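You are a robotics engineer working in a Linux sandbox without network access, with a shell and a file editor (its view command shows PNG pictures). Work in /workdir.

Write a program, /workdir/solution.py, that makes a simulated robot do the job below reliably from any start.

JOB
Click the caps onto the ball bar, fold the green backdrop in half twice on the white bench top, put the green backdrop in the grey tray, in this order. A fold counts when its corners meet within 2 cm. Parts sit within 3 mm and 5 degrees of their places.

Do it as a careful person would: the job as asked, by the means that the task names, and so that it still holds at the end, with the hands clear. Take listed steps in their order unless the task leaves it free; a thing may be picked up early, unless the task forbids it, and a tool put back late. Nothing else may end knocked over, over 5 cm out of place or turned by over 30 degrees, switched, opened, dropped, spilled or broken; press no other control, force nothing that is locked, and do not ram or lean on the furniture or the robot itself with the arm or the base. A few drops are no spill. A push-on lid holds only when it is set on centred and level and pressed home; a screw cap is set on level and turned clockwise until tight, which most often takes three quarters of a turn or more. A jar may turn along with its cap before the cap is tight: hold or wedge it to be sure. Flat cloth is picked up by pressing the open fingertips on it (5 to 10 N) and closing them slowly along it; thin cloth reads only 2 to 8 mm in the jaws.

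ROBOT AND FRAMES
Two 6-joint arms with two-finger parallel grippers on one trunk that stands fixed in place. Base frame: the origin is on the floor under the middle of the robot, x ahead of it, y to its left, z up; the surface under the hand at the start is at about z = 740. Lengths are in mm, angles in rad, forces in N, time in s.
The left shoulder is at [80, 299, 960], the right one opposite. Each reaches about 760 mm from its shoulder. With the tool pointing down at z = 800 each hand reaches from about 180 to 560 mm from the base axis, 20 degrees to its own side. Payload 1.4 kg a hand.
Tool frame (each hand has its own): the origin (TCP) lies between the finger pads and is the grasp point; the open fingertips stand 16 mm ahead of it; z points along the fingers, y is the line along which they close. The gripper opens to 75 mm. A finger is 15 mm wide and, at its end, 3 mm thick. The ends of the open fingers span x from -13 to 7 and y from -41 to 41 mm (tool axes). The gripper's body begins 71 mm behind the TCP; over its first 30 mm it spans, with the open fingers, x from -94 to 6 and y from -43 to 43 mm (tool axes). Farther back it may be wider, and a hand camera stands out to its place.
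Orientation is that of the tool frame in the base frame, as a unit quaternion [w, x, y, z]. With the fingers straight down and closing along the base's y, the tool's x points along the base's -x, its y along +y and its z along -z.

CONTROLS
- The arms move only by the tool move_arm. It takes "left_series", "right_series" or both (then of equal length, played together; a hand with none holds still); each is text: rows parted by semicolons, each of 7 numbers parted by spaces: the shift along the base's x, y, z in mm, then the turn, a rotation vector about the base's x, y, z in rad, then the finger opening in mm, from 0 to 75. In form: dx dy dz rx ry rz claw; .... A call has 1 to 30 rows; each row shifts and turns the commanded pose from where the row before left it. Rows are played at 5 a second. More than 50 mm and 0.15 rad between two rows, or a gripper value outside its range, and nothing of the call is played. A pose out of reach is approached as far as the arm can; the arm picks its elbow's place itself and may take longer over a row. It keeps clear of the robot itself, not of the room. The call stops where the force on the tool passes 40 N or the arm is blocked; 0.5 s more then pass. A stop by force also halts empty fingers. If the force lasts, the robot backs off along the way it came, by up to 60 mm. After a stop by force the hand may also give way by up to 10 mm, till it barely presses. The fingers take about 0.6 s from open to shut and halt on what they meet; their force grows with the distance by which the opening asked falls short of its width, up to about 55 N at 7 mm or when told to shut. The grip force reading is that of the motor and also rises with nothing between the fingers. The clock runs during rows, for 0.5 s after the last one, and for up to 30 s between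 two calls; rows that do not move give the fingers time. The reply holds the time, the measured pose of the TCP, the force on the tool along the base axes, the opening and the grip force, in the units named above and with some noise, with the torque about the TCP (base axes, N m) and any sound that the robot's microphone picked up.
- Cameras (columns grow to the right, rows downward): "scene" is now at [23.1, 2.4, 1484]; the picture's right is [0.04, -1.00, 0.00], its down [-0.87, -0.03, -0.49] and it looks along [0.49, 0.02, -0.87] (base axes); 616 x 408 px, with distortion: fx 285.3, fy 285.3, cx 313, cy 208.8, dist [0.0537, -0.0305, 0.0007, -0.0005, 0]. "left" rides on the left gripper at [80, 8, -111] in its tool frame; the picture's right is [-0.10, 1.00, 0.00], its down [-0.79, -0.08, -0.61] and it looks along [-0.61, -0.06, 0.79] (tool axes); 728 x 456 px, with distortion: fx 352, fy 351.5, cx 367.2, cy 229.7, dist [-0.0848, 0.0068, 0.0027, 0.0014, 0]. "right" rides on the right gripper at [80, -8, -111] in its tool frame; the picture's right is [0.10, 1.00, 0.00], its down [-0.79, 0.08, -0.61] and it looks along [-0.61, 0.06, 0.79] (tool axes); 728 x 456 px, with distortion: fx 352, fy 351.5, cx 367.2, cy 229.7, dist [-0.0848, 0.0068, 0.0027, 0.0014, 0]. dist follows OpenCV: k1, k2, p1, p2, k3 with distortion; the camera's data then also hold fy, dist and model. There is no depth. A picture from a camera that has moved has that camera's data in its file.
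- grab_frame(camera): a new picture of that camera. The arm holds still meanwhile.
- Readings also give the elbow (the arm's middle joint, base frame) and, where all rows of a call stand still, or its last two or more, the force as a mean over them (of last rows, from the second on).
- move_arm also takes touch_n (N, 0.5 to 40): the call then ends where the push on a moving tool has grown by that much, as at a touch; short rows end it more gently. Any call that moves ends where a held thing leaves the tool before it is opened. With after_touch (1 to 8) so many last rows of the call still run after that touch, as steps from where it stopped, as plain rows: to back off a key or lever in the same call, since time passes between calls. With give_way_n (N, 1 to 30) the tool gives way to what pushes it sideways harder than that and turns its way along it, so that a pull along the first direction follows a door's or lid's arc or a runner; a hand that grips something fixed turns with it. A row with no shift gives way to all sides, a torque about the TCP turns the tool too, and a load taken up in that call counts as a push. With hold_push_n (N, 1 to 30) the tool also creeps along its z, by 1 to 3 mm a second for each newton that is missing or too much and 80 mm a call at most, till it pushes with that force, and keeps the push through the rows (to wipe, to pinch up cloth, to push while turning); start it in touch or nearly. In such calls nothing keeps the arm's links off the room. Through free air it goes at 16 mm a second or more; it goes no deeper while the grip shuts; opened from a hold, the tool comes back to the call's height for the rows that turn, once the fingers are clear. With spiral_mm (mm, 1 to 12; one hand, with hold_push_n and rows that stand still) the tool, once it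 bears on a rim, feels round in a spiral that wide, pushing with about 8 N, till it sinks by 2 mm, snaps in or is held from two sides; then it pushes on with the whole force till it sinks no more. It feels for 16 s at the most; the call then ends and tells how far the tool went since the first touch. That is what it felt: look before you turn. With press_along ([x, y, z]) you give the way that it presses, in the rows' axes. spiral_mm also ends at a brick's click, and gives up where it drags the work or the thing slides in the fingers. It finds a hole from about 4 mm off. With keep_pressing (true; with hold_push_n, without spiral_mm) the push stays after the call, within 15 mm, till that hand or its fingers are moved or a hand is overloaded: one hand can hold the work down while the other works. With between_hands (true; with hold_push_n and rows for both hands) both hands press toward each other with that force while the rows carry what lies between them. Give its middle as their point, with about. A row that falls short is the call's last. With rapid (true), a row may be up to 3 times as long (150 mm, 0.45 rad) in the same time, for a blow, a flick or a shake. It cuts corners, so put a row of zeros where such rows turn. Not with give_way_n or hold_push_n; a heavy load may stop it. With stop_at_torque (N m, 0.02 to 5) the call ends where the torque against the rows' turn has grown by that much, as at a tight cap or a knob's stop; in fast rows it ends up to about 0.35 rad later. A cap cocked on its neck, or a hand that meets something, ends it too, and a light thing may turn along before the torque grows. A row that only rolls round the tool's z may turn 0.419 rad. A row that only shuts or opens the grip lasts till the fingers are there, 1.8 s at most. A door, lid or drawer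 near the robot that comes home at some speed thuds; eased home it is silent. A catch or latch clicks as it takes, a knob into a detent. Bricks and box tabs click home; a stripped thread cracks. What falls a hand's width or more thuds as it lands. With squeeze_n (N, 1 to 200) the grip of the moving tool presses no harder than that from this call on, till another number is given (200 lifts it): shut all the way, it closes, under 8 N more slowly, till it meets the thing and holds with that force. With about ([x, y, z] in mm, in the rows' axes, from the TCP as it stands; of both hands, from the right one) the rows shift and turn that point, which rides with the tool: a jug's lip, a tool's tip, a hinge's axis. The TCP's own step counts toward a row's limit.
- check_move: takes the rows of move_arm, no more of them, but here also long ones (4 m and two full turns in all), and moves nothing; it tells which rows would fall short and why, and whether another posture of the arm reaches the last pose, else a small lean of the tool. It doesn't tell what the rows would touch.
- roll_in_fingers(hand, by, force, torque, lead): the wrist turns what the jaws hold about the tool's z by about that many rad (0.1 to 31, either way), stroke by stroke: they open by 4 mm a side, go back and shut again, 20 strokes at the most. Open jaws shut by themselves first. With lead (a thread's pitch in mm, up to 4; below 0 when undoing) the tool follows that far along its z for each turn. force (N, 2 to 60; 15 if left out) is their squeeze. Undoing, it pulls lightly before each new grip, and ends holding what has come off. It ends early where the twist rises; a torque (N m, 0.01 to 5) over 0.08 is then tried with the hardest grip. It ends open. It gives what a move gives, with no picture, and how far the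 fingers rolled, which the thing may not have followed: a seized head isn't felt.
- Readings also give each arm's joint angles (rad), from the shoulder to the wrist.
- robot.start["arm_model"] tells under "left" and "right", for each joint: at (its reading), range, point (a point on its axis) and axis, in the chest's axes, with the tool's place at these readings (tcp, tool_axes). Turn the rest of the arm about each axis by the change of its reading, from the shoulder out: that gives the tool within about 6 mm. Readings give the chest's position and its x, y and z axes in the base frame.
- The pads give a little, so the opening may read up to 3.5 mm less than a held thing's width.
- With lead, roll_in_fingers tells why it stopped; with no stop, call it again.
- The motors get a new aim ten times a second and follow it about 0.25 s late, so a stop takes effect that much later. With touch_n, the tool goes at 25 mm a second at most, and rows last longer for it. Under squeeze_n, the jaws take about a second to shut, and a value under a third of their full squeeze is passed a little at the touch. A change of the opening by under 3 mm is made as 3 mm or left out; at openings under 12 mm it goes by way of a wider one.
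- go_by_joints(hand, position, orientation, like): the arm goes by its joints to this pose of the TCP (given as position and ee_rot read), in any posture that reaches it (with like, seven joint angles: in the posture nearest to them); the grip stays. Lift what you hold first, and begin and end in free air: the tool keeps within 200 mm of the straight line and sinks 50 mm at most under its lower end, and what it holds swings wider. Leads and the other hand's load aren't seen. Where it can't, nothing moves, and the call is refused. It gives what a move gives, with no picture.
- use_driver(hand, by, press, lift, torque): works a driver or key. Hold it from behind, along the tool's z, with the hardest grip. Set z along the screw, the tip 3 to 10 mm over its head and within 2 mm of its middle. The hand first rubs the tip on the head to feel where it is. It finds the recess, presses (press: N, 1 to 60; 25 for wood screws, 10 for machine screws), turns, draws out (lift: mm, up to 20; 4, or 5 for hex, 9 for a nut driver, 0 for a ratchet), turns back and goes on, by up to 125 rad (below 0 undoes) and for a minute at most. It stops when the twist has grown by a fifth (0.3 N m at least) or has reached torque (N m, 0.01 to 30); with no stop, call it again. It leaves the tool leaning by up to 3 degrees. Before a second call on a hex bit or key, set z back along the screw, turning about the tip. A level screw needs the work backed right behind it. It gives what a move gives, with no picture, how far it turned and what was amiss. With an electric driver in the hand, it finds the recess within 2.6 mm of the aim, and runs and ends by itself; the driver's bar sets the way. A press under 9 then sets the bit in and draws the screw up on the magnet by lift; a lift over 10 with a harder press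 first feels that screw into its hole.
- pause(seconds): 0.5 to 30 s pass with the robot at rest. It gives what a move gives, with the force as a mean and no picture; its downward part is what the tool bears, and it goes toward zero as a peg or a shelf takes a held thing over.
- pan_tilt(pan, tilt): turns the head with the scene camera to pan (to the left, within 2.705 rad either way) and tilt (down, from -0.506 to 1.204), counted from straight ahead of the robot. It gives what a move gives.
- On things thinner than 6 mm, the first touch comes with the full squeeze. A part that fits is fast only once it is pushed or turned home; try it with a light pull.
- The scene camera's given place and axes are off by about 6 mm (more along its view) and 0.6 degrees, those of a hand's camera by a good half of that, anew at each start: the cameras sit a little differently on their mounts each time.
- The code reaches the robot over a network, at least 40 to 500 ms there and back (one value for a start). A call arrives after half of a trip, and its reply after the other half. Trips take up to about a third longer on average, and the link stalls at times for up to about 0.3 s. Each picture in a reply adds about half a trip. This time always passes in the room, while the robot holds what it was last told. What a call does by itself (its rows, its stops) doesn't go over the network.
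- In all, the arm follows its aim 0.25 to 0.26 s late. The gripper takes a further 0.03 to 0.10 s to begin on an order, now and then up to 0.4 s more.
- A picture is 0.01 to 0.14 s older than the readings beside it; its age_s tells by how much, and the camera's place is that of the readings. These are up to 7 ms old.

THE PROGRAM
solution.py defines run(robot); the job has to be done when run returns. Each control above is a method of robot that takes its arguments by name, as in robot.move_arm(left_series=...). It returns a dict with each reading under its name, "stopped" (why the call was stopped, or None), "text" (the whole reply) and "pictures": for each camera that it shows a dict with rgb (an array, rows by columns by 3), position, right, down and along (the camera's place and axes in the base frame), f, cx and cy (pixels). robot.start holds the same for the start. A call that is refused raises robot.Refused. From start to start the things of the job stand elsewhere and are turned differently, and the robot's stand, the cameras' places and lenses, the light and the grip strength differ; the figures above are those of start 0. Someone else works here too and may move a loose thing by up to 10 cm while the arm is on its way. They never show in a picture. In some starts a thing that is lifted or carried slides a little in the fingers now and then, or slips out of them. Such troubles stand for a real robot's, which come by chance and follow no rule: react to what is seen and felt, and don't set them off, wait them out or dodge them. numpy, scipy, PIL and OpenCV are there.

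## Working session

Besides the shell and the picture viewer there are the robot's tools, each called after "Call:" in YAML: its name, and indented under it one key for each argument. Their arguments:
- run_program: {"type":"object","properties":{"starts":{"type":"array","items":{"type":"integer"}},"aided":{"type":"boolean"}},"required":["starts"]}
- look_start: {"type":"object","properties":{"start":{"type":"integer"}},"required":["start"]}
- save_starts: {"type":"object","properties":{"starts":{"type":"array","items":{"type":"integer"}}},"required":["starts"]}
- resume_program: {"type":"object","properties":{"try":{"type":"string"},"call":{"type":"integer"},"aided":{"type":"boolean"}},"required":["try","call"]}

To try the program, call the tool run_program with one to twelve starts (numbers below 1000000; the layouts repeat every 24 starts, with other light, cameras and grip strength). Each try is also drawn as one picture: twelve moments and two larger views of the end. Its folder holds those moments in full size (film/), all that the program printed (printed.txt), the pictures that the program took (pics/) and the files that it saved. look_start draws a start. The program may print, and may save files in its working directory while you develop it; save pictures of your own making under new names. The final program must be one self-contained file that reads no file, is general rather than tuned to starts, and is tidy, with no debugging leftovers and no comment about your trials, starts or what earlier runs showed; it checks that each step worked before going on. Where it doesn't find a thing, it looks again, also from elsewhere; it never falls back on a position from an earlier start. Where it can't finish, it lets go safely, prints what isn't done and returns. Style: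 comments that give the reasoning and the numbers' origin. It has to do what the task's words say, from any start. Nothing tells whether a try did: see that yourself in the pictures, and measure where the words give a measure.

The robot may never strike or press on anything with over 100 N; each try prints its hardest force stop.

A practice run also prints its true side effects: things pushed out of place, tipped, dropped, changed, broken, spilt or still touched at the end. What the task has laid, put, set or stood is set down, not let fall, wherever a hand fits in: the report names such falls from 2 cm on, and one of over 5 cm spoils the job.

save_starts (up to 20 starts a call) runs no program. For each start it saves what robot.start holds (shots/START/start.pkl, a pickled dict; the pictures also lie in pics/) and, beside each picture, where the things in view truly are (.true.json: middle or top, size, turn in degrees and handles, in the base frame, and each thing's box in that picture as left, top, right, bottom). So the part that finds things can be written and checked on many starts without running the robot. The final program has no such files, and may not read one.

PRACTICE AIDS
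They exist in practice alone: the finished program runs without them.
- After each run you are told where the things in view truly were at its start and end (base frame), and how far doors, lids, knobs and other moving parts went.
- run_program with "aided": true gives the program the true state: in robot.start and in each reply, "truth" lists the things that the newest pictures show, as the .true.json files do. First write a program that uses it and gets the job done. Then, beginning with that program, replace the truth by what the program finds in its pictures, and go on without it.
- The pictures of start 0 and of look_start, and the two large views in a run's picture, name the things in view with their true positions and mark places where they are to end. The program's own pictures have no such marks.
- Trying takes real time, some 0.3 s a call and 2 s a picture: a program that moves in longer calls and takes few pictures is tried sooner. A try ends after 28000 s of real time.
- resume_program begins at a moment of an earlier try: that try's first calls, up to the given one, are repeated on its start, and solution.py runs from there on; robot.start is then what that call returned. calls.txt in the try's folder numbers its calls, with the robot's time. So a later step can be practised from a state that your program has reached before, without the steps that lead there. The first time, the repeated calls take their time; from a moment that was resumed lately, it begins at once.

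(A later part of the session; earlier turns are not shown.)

```bash
cd /workdir; cat src/c_motion.py
```

```text
# --------------------------------------------------------------------------------------
# Motion
# --------------------------------------------------------------------------------------

STIFFNESS = np.array([80, 80, 80, 10, 10, 10]) * 1000.0  # N mm/rad, from pressing on the bench
ROW_SHIFT, ROW_TURN = 48.0, 0.145  # just inside move_arm's limits for a row
OPEN = 75.0
TURN_WEIGHT = 70.0  # mm of miss that a turn of 1 rad counts as
HEAD_TURNS = [(0.15, 1.03), (0.5, 0.95), (-0.2, 0.95)]  # (pan, tilt); the first shows all of the job
# Raised high and pointing ahead, an arm hides nothing on the bench from the scene camera.
HOME = {hand: (np.array([400.0, 290 * s, 1150]), tool_axes(lean=50 * DEG)) for hand, s in SIDE.items()}


class Stopped(Exception):
    """A move was cut short by force, or fell short of its pose."""


def as_text(rows):
    return "; ".join(" ".join(f"{v:.5f}" for v in row) for row in rows)


class Arm:
    """One arm's readings, and what it was last told."""

    def __init__(self, hand, calibration, reply):
        self.hand, self.calibration = hand, calibration
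        self.read(reply)
        self.goal = self.q  # the motor angles wanted
        self.lead = np.zeros(6)  # the command's lead over them
        self.told = forward(hand, self.q)  # move_arm's rows count from this pose
        self.adrift = False  # True while `told` is only a guess
        self.opening = OPEN

    def read(self, reply):
        self.q = np.delete(np.array(reply[self.hand + "_joint angles"], float), 2)
        self.width = float(reply[self.hand + "_grip_width"])
        self.force = np.array(reply[self.hand + "_wrist_force"], float)

    @property
    def band(self):
        """How far short of its command each joint stops, as measured in slow sweeps.

        Every command leads the wanted angle by that much. At the shoulder and the elbow,
        the friction grows with the lever of the hand's weight.
        """
        points, _, (tip, _) = arm_chain(self.hand, self.goal)
        shoulder, elbow = np.linalg.norm(((points[4] + tip) / 2 - points[1:3])[:, :2], axis=1)
        return np.array([0.4, 0.25 + 0.0032 * shoulder, 0.35 + 0.0022 * elbow, 1.2, 1.05, 0.72]) * DEG

    @property
    def pull(self):
        """For each joint, from -1 to 1, which way its motor pulls."""
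        return np.clip((self.goal + self.lead - self.q) / (0.5 * self.band), -1, 1)

    @property
    def pose(self):
        """Where the tool truly is."""
        return self.calibration.tool_pose(self.hand, self.q, self.pull)

    @property
    def target(self):
        """Where the tool is meant to be."""
        return self.calibration.tool_pose(self.hand, self.goal, np.clip(self.lead / self.band, -1, 1))

    def angles(self, pose):
        return self.calibration.motor_angles(self.hand, pose)[0]

    def give(self, force):
        """How far the commands must lead the joints for the tool to push with this force."""
        points, axes, (tip, _) = arm_chain(self.hand, self.goal)
        return np.cross(axes, tip - points) @ force / STIFFNESS

    def rows_to(self, command, opening):
        """The rows that take the commanded pose to these joint angles."""
        pose = forward(self.hand, command)
        shift, spin = pose[0] - self.told[0], turn_between(self.told[1], pose[1])
        self.told, self.opening = pose, opening
        return np.r_[shift, spin, opening]

    def step_to(self, q, opening, extra=0.0):
        """The row for one step of a path; `extra` is added to the command, to push."""
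        band = self.band
        self.lead = np.clip(self.lead + 8 * (q - self.goal), -band, band)
        self.goal = q
        return self.rows_to(q + self.lead + extra, opening)


class Rig:
    """Moves the arms in true coordinates and takes calibrated pictures."""

    def __init__(self, robot):
        self.robot = robot
        self.calibration = Calibration()
        self.room = Room(self.calibration)
        self.arms = {hand: Arm(hand, self.calibration, robot.start) for hand in SIDE}
        self.reply = robot.start
        self.clicks = 0
        self.head = None

    def note(self, reply):
        self.reply = reply
        self.clicks += "snap" in reply["text"] or "click" in reply["text"]
        for arm in self.arms.values():
            arm.read(reply)
        return reply

    def play(self, rows, **options):
        """Plays {hand: rows} together, splitting rows that are too long for move_arm."""
        count = max(len(series) for series in rows.values())
        table = np.array([list(series) + [np.r_[np.zeros(6), series[-1][6]]] * (count - len(series))
                          for series in rows.values()])
        size = np.maximum(np.linalg.norm(table[..., :3], axis=2) / ROW_SHIFT,
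                          np.linalg.norm(table[..., 3:6], axis=2) / ROW_TURN)
        parts = np.maximum(np.ceil(size.max(0)), 1).astype(int)
        table[..., :6] /= parts[:, None]
        table = np.repeat(table, parts, axis=1)
        for first in range(0, table.shape[1], 30):
            series = {hand + "_series": as_text(part[first:first + 30]) for hand, part in zip(rows, table)}
            self.note(self.robot.move_arm(**series, **options))
            if self.reply["stopped"] or "out of reach" in self.reply["text"]:
                # The robot has changed the commanded pose to about where the arm got to.
                for arm in (self.arms[hand] for hand in rows):
                    arm.lead = arm.lead * ("now the measured one" not in self.reply["text"])
                    arm.goal, arm.told, arm.adrift = arm.q, forward(arm.hand, arm.q + arm.lead), True
                raise Stopped(self.reply["stopped"] or "a pose was out of reach")

    def anchor(self, hand):
        """Makes the commanded pose known again; go_by_joints is the one absolute command."""
        arm = self.arms[hand]
        if arm.adrift:
            position, axes = forward(hand, arm.q)
            try:
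                reply = self.robot.go_by_joints(
                    hand=hand, position=position.tolist(), like=np.insert(arm.q, 2, 0).tolist(),
                    orientation=np.roll(Rotation.from_matrix(axes).as_quat(), 1).tolist())
            except self.robot.Refused:
                return
            arm.goal, arm.lead, arm.told, arm.adrift = arm.q, np.zeros(6), (position, axes), bool(reply["stopped"])
            self.note(reply)

    def follow(self, paths, opening=None, **options):
        """Follows {hand: motor angles for each row}."""
        self.play({hand: [self.arms[hand].step_to(q, self.arms[hand].opening if opening is None else opening)
                          for q in path] for hand, path in paths.items()}, **options)

    def line_path(self, hand, poses, step, start=None):
        """Motor angles along straight lines through these poses, `step` mm to a row."""
        arm, path = self.arms[hand], []
        here = arm.target if start is None else start
        for pose in poses:
            size = max(np.linalg.norm(pose[0] - here[0]), 300 * np.linalg.norm(turn_between(here[1], pose[1])))
            count = int(size / step) + 1
            path += [arm.angles(blend(here, pose, (k + 1) / count)) for k in range(count)]
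            here = pose
        return path

    def line(self, hand, *poses, step=25.0, opening=None, **options):
        path = self.line_path(hand, poses, step)
        self.follow({hand: path + path[-1:]}, opening, **options)

    def joint_path(self, start, end):
        count = int(np.max(np.abs(end - start) / [0.07, 0.08, 0.08, 0.1, 0.12, 0.12])) + 1
        return list(np.linspace(start, end, count + 1)[1:])

    def swing(self, goals, opening=None):
        """Moves in joint space to {hand: motor angles}."""
        for hand in goals:
            self.anchor(hand)
        self.follow({hand: self.joint_path(self.arms[hand].goal, q) + [q] for hand, q in goals.items()}, opening)

    def path_clearance(self, hand, path, opening, held=None, **spared):
        """For each step of a path, the clearance from the room and the other arm; `held` is a cap's centre in tool axes."""
        poses = [self.calibration.tool_pose(hand, q, 0.0) for q in path]
        poses = np.array([p for p, _ in poses]), np.array([r for _, r in poses])
        other = self.arms["left" if hand == "right" else "right"]
        gap = np.minimum(self.room.clearance(hand, poses, opening, **spared),
                         gap_between(body_balls(hand, poses, opening), body_balls(other.hand, other.pose, other.width)) - 30)
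        if held is not None:
            centres = poses[0] + poses[1] @ held
            gap = np.minimum(gap, np.minimum(self.room.distance(centres, **spared), centres[:, 2] - BENCH_Z) - 32)
        return gap

    def allows(self, hand, path):
        """Whether the robot's own planner would follow the path all the way."""
        here, rows = self.arms[hand].told, []
        for k in np.unique(np.linspace(0, len(path) - 1, 30).astype(int)):
            pose = forward(hand, path[k])
            rows.append(np.r_[pose[0] - here[0], turn_between(here[1], pose[1]), self.arms[hand].opening])
            here = pose
        try:
            text = self.robot.check_move(**{hand + "_series": as_text(rows)})["text"]
            if "fall short" in text: P("  CHECK", path[-1], [l[:300] for l in text.splitlines() if "short" in l])  #DEV
            return "fall short" not in text
        except self.robot.Refused:
            return True  # too long to be checked in one go

    def paths_to(self, hand, pose):
        """Ways to a pose in joint space: direct ones first, then higher ones, then roundabout ones."""
        arm = self.arms[hand]
        start, end, inward = arm.target, arm.angles(pose), np.array([0.2, 0, 0, 0, 0, 0])
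        for detour in ("none", "inward", "home"):
            for rise, fall in ((0, 0), (0, 40), (40, 0), (40, 40), (90, 90), (150, 150)):
                a, b = (np.clip(arm.angles(shifted(p, h * UP)), JOINT_LOW + 0.03, JOINT_HIGH - 0.03)
                        for p, h in ((start, rise), (pose, fall)))
                between = {"none": [], "inward": [a + inward, b + inward], "home": [arm.angles(HOME[hand])]}[detour]
                knots = [arm.goal, a, *between, b, end]
                yield [q for c, d in zip(knots, knots[1:]) if np.abs(d - c).max() > 0.02 for q in self.joint_path(c, d)] + [end]

    def travel(self, hand, pose, opening=None, held=None):
        """Takes the first way to a pose that keeps 20 mm clear, or as clear as its ends are; else the clearest."""
        self.anchor(hand)
        arm = self.arms[hand]
        width = max(arm.width, opening or 0)
        ends = self.path_clearance(hand, [arm.goal, arm.angles(pose)], width, held).min() - 2
        tight = []
        for path in self.paths_to(hand, pose):
            gap = self.path_clearance(hand, path, width, held).min()
            if gap < min(20, ends):
                tight.append((gap, path))
            elif self.allows(hand, path):
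                return self.follow({hand: path}, opening)
        P("  TIGHT", ends, [round(g) for g, _ in tight], arm.goal, arm.angles(pose))  #DEV
        for gap, path in sorted(tight, key=lambda way: -way[0]):
            if gap > 2 and self.allows(hand, path):
                return self.follow({hand: path}, opening)
        raise Stopped("there is no clear way")

    def back_off(self, hand):
        """Lifts a hand clear of whatever stopped it, as far as there is room."""
        arm = self.arms[hand]
        for _ in range(2):
            try:
                self.anchor(hand)
                pose = shifted(arm.target, 30 * UP)
                before, after = (self.room.ease(hand, (p[0][None], p[1][None]), arm.width)[0] for p in (arm.target, pose))
                if before < 20 and after > min(before, 2):
                    self.line(hand, pose)
            except Stopped:
                continue

    def go_home(self, *hands):
        for hand in hands:
            if np.linalg.norm(self.arms[hand].target[0] - HOME[hand][0]) > 40:
                self.travel(hand, HOME[hand])

    def settle(self, hand, pose=None, within=1.2, tries=14):
        """Trims the joints' commands until the tool is at the pose. Gives the miss in mm.

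        A joint that is set moving stops again some 0.2 degrees off by chance, so each try
        moves only the set of joints that promises to leave the smallest miss.
        """
        arm = self.arms[hand]
        pose = arm.target if pose is None else pose
        urge = np.zeros(6)  # extra lead for joints that did not budge
        for attempt in range(tries + 1):
            now = arm.pose
            miss = np.r_[pose[0] - now[0], TURN_WEIGHT * turn_between(now[1], pose[1])]
            if np.linalg.norm(miss) < within + 0.2 * attempt or attempt == tries:
                return np.linalg.norm(miss)
            points, axes, (tip, _) = arm_chain(hand, arm.q)
            effect = np.c_[np.cross(axes, tip - points), TURN_WEIGHT * axes].T
            choices = [(chosen, np.linalg.lstsq(effect * chosen, miss, rcond=None)[0]) for chosen in grid(*[(0, 1)] * 6)[1:]]
            chosen, step = min(choices, key=lambda c: np.sum((miss - effect @ c[1]) ** 2) + np.sum((0.15 * DEG * effect * c[0]) ** 2))
            before, held, way = arm.q, arm.goal + arm.lead - arm.q, np.sign(step)
            lead = way * np.maximum(held * way, 0.8 * arm.band) + urge * (held * way > 0) * way
            # The joints left alone get some slack, or they might jump on later.
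            slack = np.clip(held, -0.6 * arm.band, 0.6 * arm.band)
            arm.goal, arm.lead = arm.q + step, np.clip(np.where(chosen, lead, slack), -2 * arm.band, 2 * arm.band)
            self.play({hand: [arm.rows_to(arm.goal + arm.lead, arm.opening), np.r_[np.zeros(6), arm.opening]]})
            urge = 0.1 * arm.band * (chosen * (np.abs(arm.q - before) < 0.04 * DEG))
            self.misses = getattr(self, "misses", []) + [np.linalg.norm(miss)]  #DEV

    def grip(self, openings, rows=3, **options):
        for hand, opening in openings.items():
            self.arms[hand].opening = opening
        self.play({hand: [np.r_[np.zeros(6), opening]] * rows for hand, opening in openings.items()}, **options)

    def turn_head(self, pan, tilt):
        if self.head != (pan, tilt):
            self.head = pan, tilt
            self.note(self.robot.pan_tilt(pan=pan, tilt=tilt))

    def as_view(self, camera, picture):
        view = View(camera, picture)
        if camera in SIDE:
            arm = self.arms[camera]
            offset, facing = nominal_mount(camera)
            axes = view.read_pose[1] @ facing.T  # the camera's data have more digits than the readings
            view.q, view.pull = inverse(camera, view.read_pose[0] - axes @ offset, axes)[0], arm.pull
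            view.hidden = view.cover(gripper_parts(arm.width), self.calibration.mount[camera], 4)
        view.pose = self.calibration.camera_pose(view)
        return view

    def look(self, camera):
        reply = self.robot.grab_frame(camera=camera)
        self.clicks += "snap" in reply["text"] or "click" in reply["text"]
        view = self.as_view(camera, reply["pictures"][camera])
        view.truth = reply.get("truth")  #DEV
        self.views = getattr(self, "views", []) + [(view, set(self.room.capped))]  #DEV
        return view


# --------------------------------------------------------------------------------------
# Looking round
# --------------------------------------------------------------------------------------

def viewpoints(rig, hand, target, ranges):
    """Comfortable poses from which a hand's camera sees a point past its fingers, and the camera's places."""
    turns = grid(np.arange(-120, 121, 20), np.arange(-30, 61, 15), (-30, 0, 30)) * DEG
    axes = np.array([tool_axes(*row) for row in turns])[:, None]
    sights = np.array([reach * unit([-0.36, across, 1]) for reach in ranges for across in (-0.35, 0, 0.35)])
    eyes = (target - (axes @ sights[..., None])[..., 0]).reshape(-1, 3)
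    axes = np.repeat(axes, len(sights), 1).reshape(-1, 3, 3)
    positions = eyes - axes @ rig.calibration.mount[hand][0]
    good = (rig.room.ease(hand, (positions, axes), OPEN) > 14) & (positions[:, 2] > BENCH_Z + 100)
    return (positions[good], axes[good]), eyes[good]


def track_bar(rig, view, unsure=()):
    """Learns from the bar in a view. If it is not where it was, finds it anew. True if it was seen."""
    calibration, capped = rig.calibration, rig.room.capped
    if calibration.see_bar(view, capped, unsure):
        return True
    found = find_bar(view)
    if found is None:
        return False
    state, cov = calibration.x.copy(), calibration.cov.copy()
    calibration.set_landmark("bar", found, [12, 12, 3 * DEG])
    if calibration.see_bar(view, capped, unsure):
        return True
    calibration.x, calibration.cov = state, cov
    return False


def calibrate(rig, hand, target, learn, count, ranges, turns=np.inf):
    """Pictures a landmark from postures as unlike each other as can be; `learn` takes each view."""
    (positions, axes), _ = viewpoints(rig, hand, target, ranges)
    angles = rig.arms[hand].angles((positions, axes))
    novelty = np.where(np.abs(angles - JOINT_MIDDLE).max(1) < turns, 9 - np.linalg.norm(angles - JOINT_MIDDLE, axis=1), 0)
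    used = 0
    for _ in range(2 * count):
        if used == count or not novelty.any():
            break
        k = novelty.argmax()
        novelty = np.minimum(novelty, np.linalg.norm(angles - angles[k], axis=1))
        try:
            rig.travel(hand, (positions[k], axes[k]), OPEN)
        except Stopped:
            rig.anchor(hand)
            continue
        used += bool(learn(rig.look(hand)))
    if used < count / 2:
        raise Failure(f"the {hand} arm could not be calibrated")


def get_bearings(rig):
    """Fits the hand cameras' mounts, finds the bar and calibrates the left arm on it."""
    calibration = rig.calibration
    for hand in SIDE:
        calibration.mount[hand] = fit_mount(View(hand, rig.robot.start["pictures"][hand]))[0]
    rig.swing({hand: rig.arms[hand].angles(HOME[hand]) for hand in SIDE})  # straight up, into free air
    for pan, tilt in HEAD_TURNS:
        rig.turn_head(pan, tilt)
        view = rig.look("scene")
        found = find_bar(view)
        if found is not None:
            calibration.set_landmark("bar", found, [15, 15, 3 * DEG])
            if calibration.see_bar(view):
                break
    else:
        raise Failure("the ball bar was not found")
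    rig.room.frame = calibration.bar.copy()
    calibrate(rig, "left", raised(calibration.bar, BAR_TOP), lambda view: track_bar(rig, view), 7, (290, 360), 1.3)
    rig.room.frame = calibration.bar.copy()
```

```bash
cd /workdir; cat shots/0/pics/*scene.true.json 2>/dev/null | head -c 2500
```

```text
{"time_s": 0.0, "things": [{"name": "sphere cap", "centre": [653.0, 451.0, 759.0], "size": [38.0, 38.0, 50.0], "yaw": -31.0, "tilt": 90, "foot_top_z": [740.0, 778.0], "box": [181, 137, 195, 148]}, {"name": "sphere cap", "centre": [361.0, 394.0, 759.0], "size": [38.0, 38.0, 50.0], "yaw": 169.0, "tilt": 90, "foot_top_z": [740.0, 778.0], "box": [168, 215, 190, 237]}, {"name": "sphere cap", "centre": [281.0, 362.0, 759.0], "size": [38.0, 38.0, 50.0], "yaw": -144.0, "tilt": 90, "foot_top_z": [740.0, 778.0], "box": [172, 242, 194, 266]}, {"name": "sphere cap", "centre": [476.0, 379.0, 759.0], "size": [38.0, 38.0, 50.0], "yaw": 149.0, "tilt": 90, "foot_top_z": [740.0, 778.0], "box": [184, 187, 206, 202]}, {"name": "green backdrop", "centre": [440.0, 44.0, 741.0], "corners": [[604.0, -137.0, 741.0], [582.0, 241.0, 742.0], [278.0, 225.0, 741.0], [296.0, -154.0, 741.0]], "top_z": 752.0, "own_corners": [[278.0, 225.0, 741.0], [296.0, -154.0, 741.0], [604.0, -137.0, 741.0], [582.0, 241.0, 742.0]], "lies_open": 0.98, "box": [236, 166, 377, 259]}, {"name": "white bench top", "top": [498.0, -295.0, 740.0], "size": [1620.0, 590.0], "yaw": -90.0}, {"name": "tray", "top": [412.0, -342.0, 744.0], "size": [244.0, 284.0], "yaw": -90.0}, {"name": "ball bar", "centre": [383.0, 290.0, 771.0], "size": [44.0, 260.0, 62.0], "yaw": -90.0, "tilt": 0, "foot_top_z": [740.0, 802.0], "box": [200, 179, 235, 268]}, {"name": "grey tray", "centre": [412.0, -342.0, 752.0], "size": [250.0, 290.0, 25.0], "yaw":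 -90.0, "tilt": 0, "foot_top_z": [740.0, 765.0], "box": [392, 185, 457, 269]}]}
```

```bash
cd /workdir; grep -n -A3 "FINGER_SECTIONS =" src/*.py; grep -n -B1 -A14 "def gripper_parts" src/b_vision.py; grep -n "^def \|^class \|    def " src/b_vision.py; cat b.sh p2.sh pk.sh xend.py t36.py; ls runs | tail -5
```

```text
src/b_vision.py:20:FINGER_SECTIONS = [(16, -7, 3), (6, -17, 4.5), (-6, -28, 6), (-20, -41, 10), (-32, -53, 15),
src/b_vision.py-21-                   (-42, -66, 19), (-52, -94, 24), (-70, -94, 24)]
src/b_vision.py-22-BLUR_SHRINK = 0.5  # px by which glare from the white bench eats into a dark or red outline
src/b_vision.py-23-
24-
25:def gripper_parts(opening):
26-    """Convex pieces, in tool axes, that cover what a hand camera sees of its own gripper."""
27-    parts = [grid((-60, 6), (-62, 62), (-68, -100))]
28-    for s in (1, -1):
29-        for pair in ((0, 2), (2, 5), (5, 7)):
30-            sections = [FINGER_SECTIONS[i] for i in pair]
31-            parts.append(np.vstack([grid((max(x, -66), 7.5), s * (opening / 2 + np.array([0, t])), [z])
32-                                    for z, x, t in sections]))
33-        parts.append(grid((-30, 7), s * (opening / 2 + np.array([-36, 25])), (-61, -76)))
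34-    return parts
35-
36-
37-def grown(mask, pixels):
38-    disc = cv2.getStructuringElement(cv2.MORPH_ELLIPSE, (2 * pixels + 1,) * 2)
39-    return cv2.dilate(mask.astype(np.uint8), disc) > 0
25:def gripper_parts(opening):
37:def grown(mask, pixels):
42:class View:
45:    def __init__(self, camera, picture):
63:    def flat(self, points, pose=None):
69:    def distort(self, flat):
79:    def pixels(self, points, pose=None):
82:    def on_plane(self, pixels, z):
92:    def sample(image, pixels, outside):
98:    def sees(self, points):
101:    def cover(self, bodies, pose=None, grow=0):
110:    def outline(self, body, pose=None, gap=4, whole=False):
133:    def find_edges(self, kind, pixels, normals, reach, hidden):
150:def robust_step(misfit, x, prior, step, scale, noise=1.5):
164:def nudged(pose, x):
172:def nominal_mount(hand):
180:def fit_mount(view):
199:        def misfit(y):
217:def cap_body(centre, axis):
223:def bar_bodies(bar, eye, capped):
240:def search_bar(view, poses):
258:def find_bar(view):
271:def match_cap(view, caps, reach):
290:def fit_cap(view, cap, ways, spread):
309:        def misfit(y):
317:def fit_resting_cap(view, cap):
322:def find_cap(view, near, reach):
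335:def end_brightness(view, cap):
356:def raised(points, z=CLOTH_Z):
361:def fit_line(points, scale):
371:def find_corner(view, corners, k, doubt, z=CLOTH_Z, span=70.0):
401:class Calibration:
416:    def __init__(self):
428:    def bar(self):
432:    def cloth(self):
435:    def set_landmark(self, name, value, spread):
441:    def loosen(self, name, spread):
446:    def joint_error(self, hand, q, pull, x=None):
450:    def tool_pose(self, hand, q, pull, x=None):
455:    def motor_angles(self, hand, pose, pull=0.0):
461:    def camera_pose(self, view, x=None):
470:    def local_problem(self, view, landmark):
475:        def local(values):
487:    def absorb(self, link, prior, step, information):
494:    def see_bar(self, view, capped=(), unsure=()):
505:        def edges(x, reach):
556:            def misfit(y):
568:    def see_cloth(self, view):
574:        def pixels(x):
589:        def misfit(x):
#!/bin/bash
cd /workdir; rm -f cnt; python3 build.py xdev.py $@ xend.py
#!/bin/bash
# p2.sh NRUNS K cols scale [regex]: logs + montage of the last K pictures of each of the newest runs
F=""
for d in $(ls -d runs/* | tail -$1); do W=${W:-230} ./cl.sh ${d#runs/} "${5:-.}"; F="$F $(ls $d/pics/*.png | sort -t/ -k4 -n | tail -$2)"; done
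python3 mont.py v/a.png $3 $4 $F
#!/bin/bash
# pk.sh K cols scale [pattern]: compact log + montage of the last K pictures of the newest run
d=$(ls -d runs/* | tail -1); W=${W:-230} ./cl.sh ${d#runs/}
python3 mont.py v/a.png ${2:-4} ${3:-0.5} $(ls $d/pics/*.png | grep -E "${4:-.}" | sort -t/ -k4 -n | tail -$1)
_run=run
def run(robot):
    import traceback
    try:_run(robot)
    except Exception as e:P('EXC',repr(e)[:200],[f'{f.name}:{f.line[:70]}' for f in traceback.extract_tb(e.__traceback__)[1:3]])
from lib import *
exec(open('xdev.py').read())
cal=Calibration();room=Room(cal);room.frame=np.array([483,290,0.]);cal.set_landmark('bar',[483,290,0],1)
def marg(h,p):
    q,sp=inverse(h,*p);return round(sp),round(100*min((q-JOINT_LOW).min(),(JOINT_HIGH-q).min()))
def plat(h,p,w):
    c,r=body_balls(h,p,w);return round((box_distance(c,PLATFORM_LOW,PLATFORM_HIGH)-r)[:-ARM_BALLS].min()),round((box_distance(c,PLATFORM_LOW,PLATFORM_HIGH)-r)[-8:].min())
for n,m in(('right','left'),('left','right')):
  s=SIDE[n]
  for cy in((50,130) if s<0 else(-50,0)):
    for psi in(0,10,20,30):
      for xn in(360,385):
        u=level(s*psi*DEG);c=np.array([xn+77*u[0],cy,741]);out=[]
        pn=press_pose(c-63*u,tool_axes(s*psi*DEG+np.pi,-33*DEG),75);pb=shifted(pn,-35*u)
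        for ml in(10,20,30):
            pm=press_pose(c+63*u,tool_axes(s*psi*DEG,ml*DEG),60)
            out.append((marg(m,pm)[0],round(gap_between(body_balls(n,pn,75),body_balls(m,pm,60)))))
        print(n,cy,psi,xn,'N',marg(n,pn),marg(n,pb),plat(n,pb,40),'M',out)
094_start0
095_start0
096_start0
097_start0
098_start0
```

```bash
cd /workdir; sed -n 42,62p src/b_vision.py; sed -n 82,100p src/b_vision.py; sed -n 133,162p src/b_vision.py; sed -n 348,493p src/b_vision.py; sed -n 568,598p src/b_vision.py
```

```text
class View:
    """One picture with its lens model and the best estimate of the camera's pose."""

    def __init__(self, camera, picture):
        self.camera = camera
        self.rgb = np.asarray(picture["rgb"])
        self.focal = np.array([picture["f"], picture.get("fy", picture["f"])], float)
        self.centre = np.array([picture["cx"], picture["cy"]], float)
        self.dist = np.array(picture.get("dist", np.zeros(5)), float)
        u, _, v = np.linalg.svd(np.array([picture[k] for k in ("right", "down", "along")], float).T)
        self.read_pose = (np.array(picture["position"], float), u @ v)
        self.pose = self.read_pose
        self.hidden = np.zeros(self.rgb.shape[:2], bool)
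        r, g, b = cv2.split(cv2.GaussianBlur(self.rgb.astype(np.float32) / 255, (0, 0), 0.8))
        # Each field is high inside the kind of thing it is named for.
        self.field = {"red": r - np.maximum(g, b), "green": g - np.maximum(r, b),
                      "dark": -np.maximum(r, np.maximum(g, b)), "white": np.minimum(r, np.minimum(g, b))}
        # Ratios do not change with the light; the 0.1 keeps grain in black things out.
        self.red = self.field["red"] > 0.3 * (r + 0.1)
        self.green = self.field["green"] > 0.14 * (g + 0.1)

    def on_plane(self, pixels, z):
        """Where the rays through these pixels meet the level z."""
        pixels = np.asarray(pixels, float)
        flat = (pixels - self.centre) / self.focal
        for _ in range(8):
            flat = flat + (pixels - self.distort(flat)) / self.focal
        ray = np.concatenate([flat, np.ones_like(flat[..., :1])], -1) @ self.pose[1].T
        return self.pose[0] + ray * (z - self.pose[0][2]) / np.minimum(ray[..., 2:], -0.02)

    @staticmethod
    def sample(image, pixels, outside):
        """The image's values at the nearest pixels."""
        x, y = np.moveaxis(np.rint(pixels).astype(int), -1, 0)
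        inside = (x >= 0) & (y >= 0) & (x < image.shape[1]) & (y < image.shape[0])
        return np.where(inside, image[y * inside, x * inside], outside)

    def sees(self, points):
        return ~self.sample(self.hidden, self.pixels(points), True)

    def find_edges(self, kind, pixels, normals, reach, hidden):
        """The steepest fall of a field along each normal: its pixel, and the fall over 2 px."""
        if not len(pixels):
            return pixels, np.zeros(0)
        steps = np.arange(-reach - 1.5, reach + 1.6, 0.5)
        spots = (pixels[:, None] + steps[:, None] * normals[:, None]).astype(np.float32)
        profile = cv2.remap(self.field[kind], spots[..., 0], spots[..., 1], cv2.INTER_LINEAR,
                            borderMode=cv2.BORDER_REPLICATE)
        blind = self.sample(hidden, spots, True)
        fall = np.where(blind[:, :-4] | blind[:, 4:], 0, profile[:, :-4] - profile[:, 4:])
        k, rows = fall[:, 1:-1].argmax(1) + 1, np.arange(len(fall))
        before, peak, after = fall[rows, k - 1], fall[rows, k], fall[rows, k + 1]
        is_peak = (np.minimum(before, after) > 0) & (peak >= np.maximum(before, after))
        offset = steps[k + 2] + is_peak * 0.25 * (before - after) / np.minimum(before - 2 * peak + after, -1e-6)
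        return pixels + offset[:, None] * normals, peak * is_peak


def robust_step(misfit, x, prior, step, scale, noise=1.5):
    """Gauss-Newton steps on pixel misfits with Cauchy weights, with a zero-mean prior on x.

    `prior` is an information matrix. Neighbouring edge points err together, hence a noise
    of 1.5 px although each is found to 0.3 px. Gives x, its information and the misfits.
    """
    for _ in range(3):
        r, jacobian = slopes(misfit, x, step)
        weighted = jacobian.T / (1 + (r / scale) ** 2) / noise ** 2
        information = weighted @ jacobian + prior
        x = x - np.linalg.solve(information, weighted @ r + prior @ x)
    return x, information, misfit(x)


# --------------------------------------------------------------------------------------
# The cloth
# --------------------------------------------------------------------------------------

CLOTH_Z = BENCH_Z + 1.0


def raised(points, z=CLOTH_Z):
    points = np.asarray(points, float)[..., :2]
    return np.concatenate([points, np.full_like(points[..., :1], z)], -1)


def fit_line(points, scale):
    """A robust line through 2D points: a point on it, its direction and the share that fits."""
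    middle, along = np.median(points, 0), unit(np.median(points[len(points) // 2:], 0) - np.median(points[:len(points) // 2], 0))
    for width in (3 * scale, scale, scale):
        weight = 1 / (1 + ((points - middle) @ [-along[1], along[0]] / width) ** 2)
        middle = weight @ points / weight.sum()
        along = np.linalg.svd((points - middle) * np.sqrt(weight)[:, None], full_matrices=False)[2][0]
    return middle, along, np.mean(np.abs((points - middle) @ [-along[1], along[0]]) < scale)


def find_corner(view, corners, k, doubt, z=CLOTH_Z, span=70.0):
    """Where corner k of a flat green polygon shows, from its two edges; None if it does not."""
    corners = raised(corners, z)
    corner, ways = corners[k], [unit(corners[(k + d) % 4] - corners[k]) for d in (1, -1)]
    pixel_size = np.linalg.norm(corner - view.pose[0]) / view.focal[0]
    for reach in (np.clip(doubt / pixel_size, 3, 40), 3):
        lines = []
        for way, other in (ways, ways[::-1]):
            points = corner + np.linspace(max(6, 2.5 * pixel_size), span, 20)[:, None] * way
            pixels = view.pixels(points)
            normals = unit(view.pixels(points + way) - pixels)[:, ::-1] * [1, -1]
            normals *= -np.sign(((view.pixels(points + other) - pixels) * normals).sum(1))[:, None]
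            found, strength = view.find_edges("green", pixels, normals, reach, view.hidden)
            good = (strength > 0.035) & view.sample(view.green, found - 3 * normals, False) \
                & (view.sample(view.field["white"], found + 3 * normals, 0) > 0.3)  # bench, not arm, beyond it
            if good.sum() < 9 or not good[:8].any():
                return None
            middle, along, share = fit_line(view.on_plane(found[good], z)[:, :2], 0.4 + 0.5 * pixel_size)
            if (share < 0.7 and reach == 3) or abs(along @ way[:2]) < 0.95:
                return None
            lines.append((middle, along * np.sign(along @ way[:2])))
        (a, u), (b, v) = lines
        corner, ways = raised(a + u * np.linalg.solve(np.c_[u, -v], b - a)[0], z), [raised(u, 0), raised(v, 0)]
    return corner


# --------------------------------------------------------------------------------------
# Self-calibration
# --------------------------------------------------------------------------------------

class Calibration:
    """A Kalman filter over the errors of the readings and the places of fixed landmarks.

    A joint's true angle is its reading plus an offset, a share of its travel, and play that
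    depends on which way the motor pulls; the tool and the arm's root are some mm out of place
    too. Each picture of the bar, or of the cloth's corners, measures the camera's true pose
    and so corrects these. The usual values and their spreads are from fits to such pictures.
    """

    ARM_USUAL = np.r_[np.array([0, -1.0, 0.8] + [0] * 9 + [-0.2, -0.09, -0.02, -0.1, -0.1, -0.07]) * DEG, 0.5, 0, -2.5, 0, 0, 0]
    ARM_SPREAD = np.r_[np.array([1.5, 0.8, 0.8, 3, 3, 3] + [0.6] * 6 + [0.08] * 6) * DEG, 1, 1, 2, 8, 4, 3]
    INDEX = {"left": np.arange(24), "right": np.arange(24, 48), "scene": np.arange(48, 54),
             "bar": np.arange(54, 57), "cloth": np.arange(57, 65)}
    VIEW_SPREAD = np.array([0.5] * 3 + [0.15 * DEG] * 3)  # what the model leaves unexplained

    def __init__(self):
        self.x = np.r_[self.ARM_USUAL, self.ARM_USUAL, np.zeros(17)]
        self.cov = np.diag(np.r_[self.ARM_SPREAD, self.ARM_SPREAD, [5.0] * 3, [0.6 * DEG] * 3, np.ones(11)] ** 2)
        self.mount = {hand: nominal_mount(hand) for hand in SIDE}
        # The tool is read degrees wrong but only millimetres out of place, so these errors
        # must nearly cancel in the middle of the work space.
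        for hand, s in SIDE.items():
            q = inverse(hand, np.array([430.0, 300 * s, 880]), tool_axes())[0]
            link = slopes(lambda x: self.tool_pose(hand, q, 0.0, x)[0], self.x, np.full(len(self.x), 1e-4))[1]
            self.cov -= self.cov @ link.T @ np.linalg.solve(link @ self.cov @ link.T + 3.0 ** 2 * np.eye(3), link @ self.cov)

    @property
    def bar(self):
        return self.x[self.INDEX["bar"]]

    @property
    def cloth(self):
        return self.x[self.INDEX["cloth"]].reshape(4, 2)

    def set_landmark(self, name, value, spread):
        i = self.INDEX[name]
        self.x[i] = np.ravel(value)
        self.cov[i, :] = self.cov[:, i] = 0
        self.cov[i, i] = np.square(spread)

    def loosen(self, name, spread):
        """Allows for a landmark having been pushed about."""
        i = self.INDEX[name]
        self.cov[i, i] += np.square(spread)

    def joint_error(self, hand, q, pull, x=None):
        e = (self.x if x is None else x)[self.INDEX[hand]]
        return e[:6] + e[6:12] * (q - JOINT_MIDDLE) + e[12:18] * pull

    def tool_pose(self, hand, q, pull, x=None):
        e = (self.x if x is None else x)[self.INDEX[hand]]
        position, axes = forward(hand, q + self.joint_error(hand, q, pull, x))
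        return position + axes @ e[18:21] + e[21:], axes

    def motor_angles(self, hand, pose, pull=0.0):
        """The readings at which the tool truly has this pose, and the reach left over."""
        e = self.x[self.INDEX[hand]]
        q, spare = inverse(hand, pose[0] - pose[1] @ e[18:21] - e[21:], pose[1])
        return q - self.joint_error(hand, q - self.joint_error(hand, q, pull), pull), spare

    def camera_pose(self, view, x=None):
        if view.camera == "scene":
            e = (self.x if x is None else x)[self.INDEX["scene"]]
            position, axes = view.read_pose
            return position + axes @ e[:3], axes @ turn(e[3:])
        position, axes = self.tool_pose(view.camera, view.q, view.pull, x)
        offset, facing = self.mount[view.camera]
        return position + axes @ offset, axes @ facing

    def local_problem(self, view, landmark):
        """The view's unknowns are its camera's pose and one landmark: their slopes and spread."""
        pose = self.camera_pose(view)
        used = np.r_[self.INDEX[view.camera], self.INDEX[landmark]]

        def local(values):
            x = self.x.copy()
            x[used] = values
            position, axes = self.camera_pose(view, x)
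            return np.r_[position, turn_between(pose[1], axes), x[self.INDEX[landmark]]]

        link = np.zeros((6 + len(self.INDEX[landmark]), len(self.x)))
        link[:, used] = slopes(local, self.x[used], np.full(len(used), 1e-4))[1]
        spread = link @ self.cov @ link.T
        spread[:6, :6] += np.diag(self.VIEW_SPREAD ** 2)
        return pose, link, np.linalg.inv(spread)

    def absorb(self, link, prior, step, information):
        """Carries the solution of a view's local problem over to the whole state."""
        gain = self.cov @ link.T @ prior
        self.x = self.x + gain @ step
        self.cov = self.cov - gain @ (np.linalg.inv(prior) - np.linalg.inv(information)) @ gain.T
        self.cov = (self.cov + self.cov.T) / 2

    def see_cloth(self, view):
        """Learns from the corners of the cloth while it lies open. Gives how many were used."""
        pose, link, prior = self.local_problem(view, "cloth")
        view.pose, corners, step = pose, self.cloth, np.r_[POSE_STEP, np.full(8, 0.1)]
        spread, seen = np.linalg.inv(prior), {}

        def pixels(x):
            return view.pixels(raised(corners + x[6:].reshape(4, 2)), nudged(pose, x))

        move = slopes(lambda x: pixels(x).ravel(), np.zeros(14), step)[1].reshape(4, 2, -1)
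        sizes = np.linalg.norm(raised(corners) - pose[0], axis=1) / view.focal[0]
        for k in range(4):
            doubt = 3 * np.sqrt(np.trace(move[k] @ spread @ move[k].T)) * sizes[k]
            found = find_corner(view, corners, k, doubt + 3)
            if found is not None:
                seen[k] = view.pixels(found)
        if not seen:
            return 0
        keys = list(seen)
        noise = np.hypot(0.5, 0.7 / sizes[keys])[:, None]  # px; the cloth's own corner is good to 0.7 mm

        def misfit(x):
            return ((pixels(x)[keys] - list(seen.values())) / noise).ravel()

        x, information, r = robust_step(misfit, np.zeros(14), prior, step, np.inf, noise=1.0)
        view.cloth_fit = (len(keys), x @ prior @ x + r @ r)  #DEV
        if x @ prior @ x + r @ r > 12 + 5 * len(keys):
            return 0
        self.absorb(link, prior, x, information)
        view.pose = nudged(pose, x)
        return len(keys)
```

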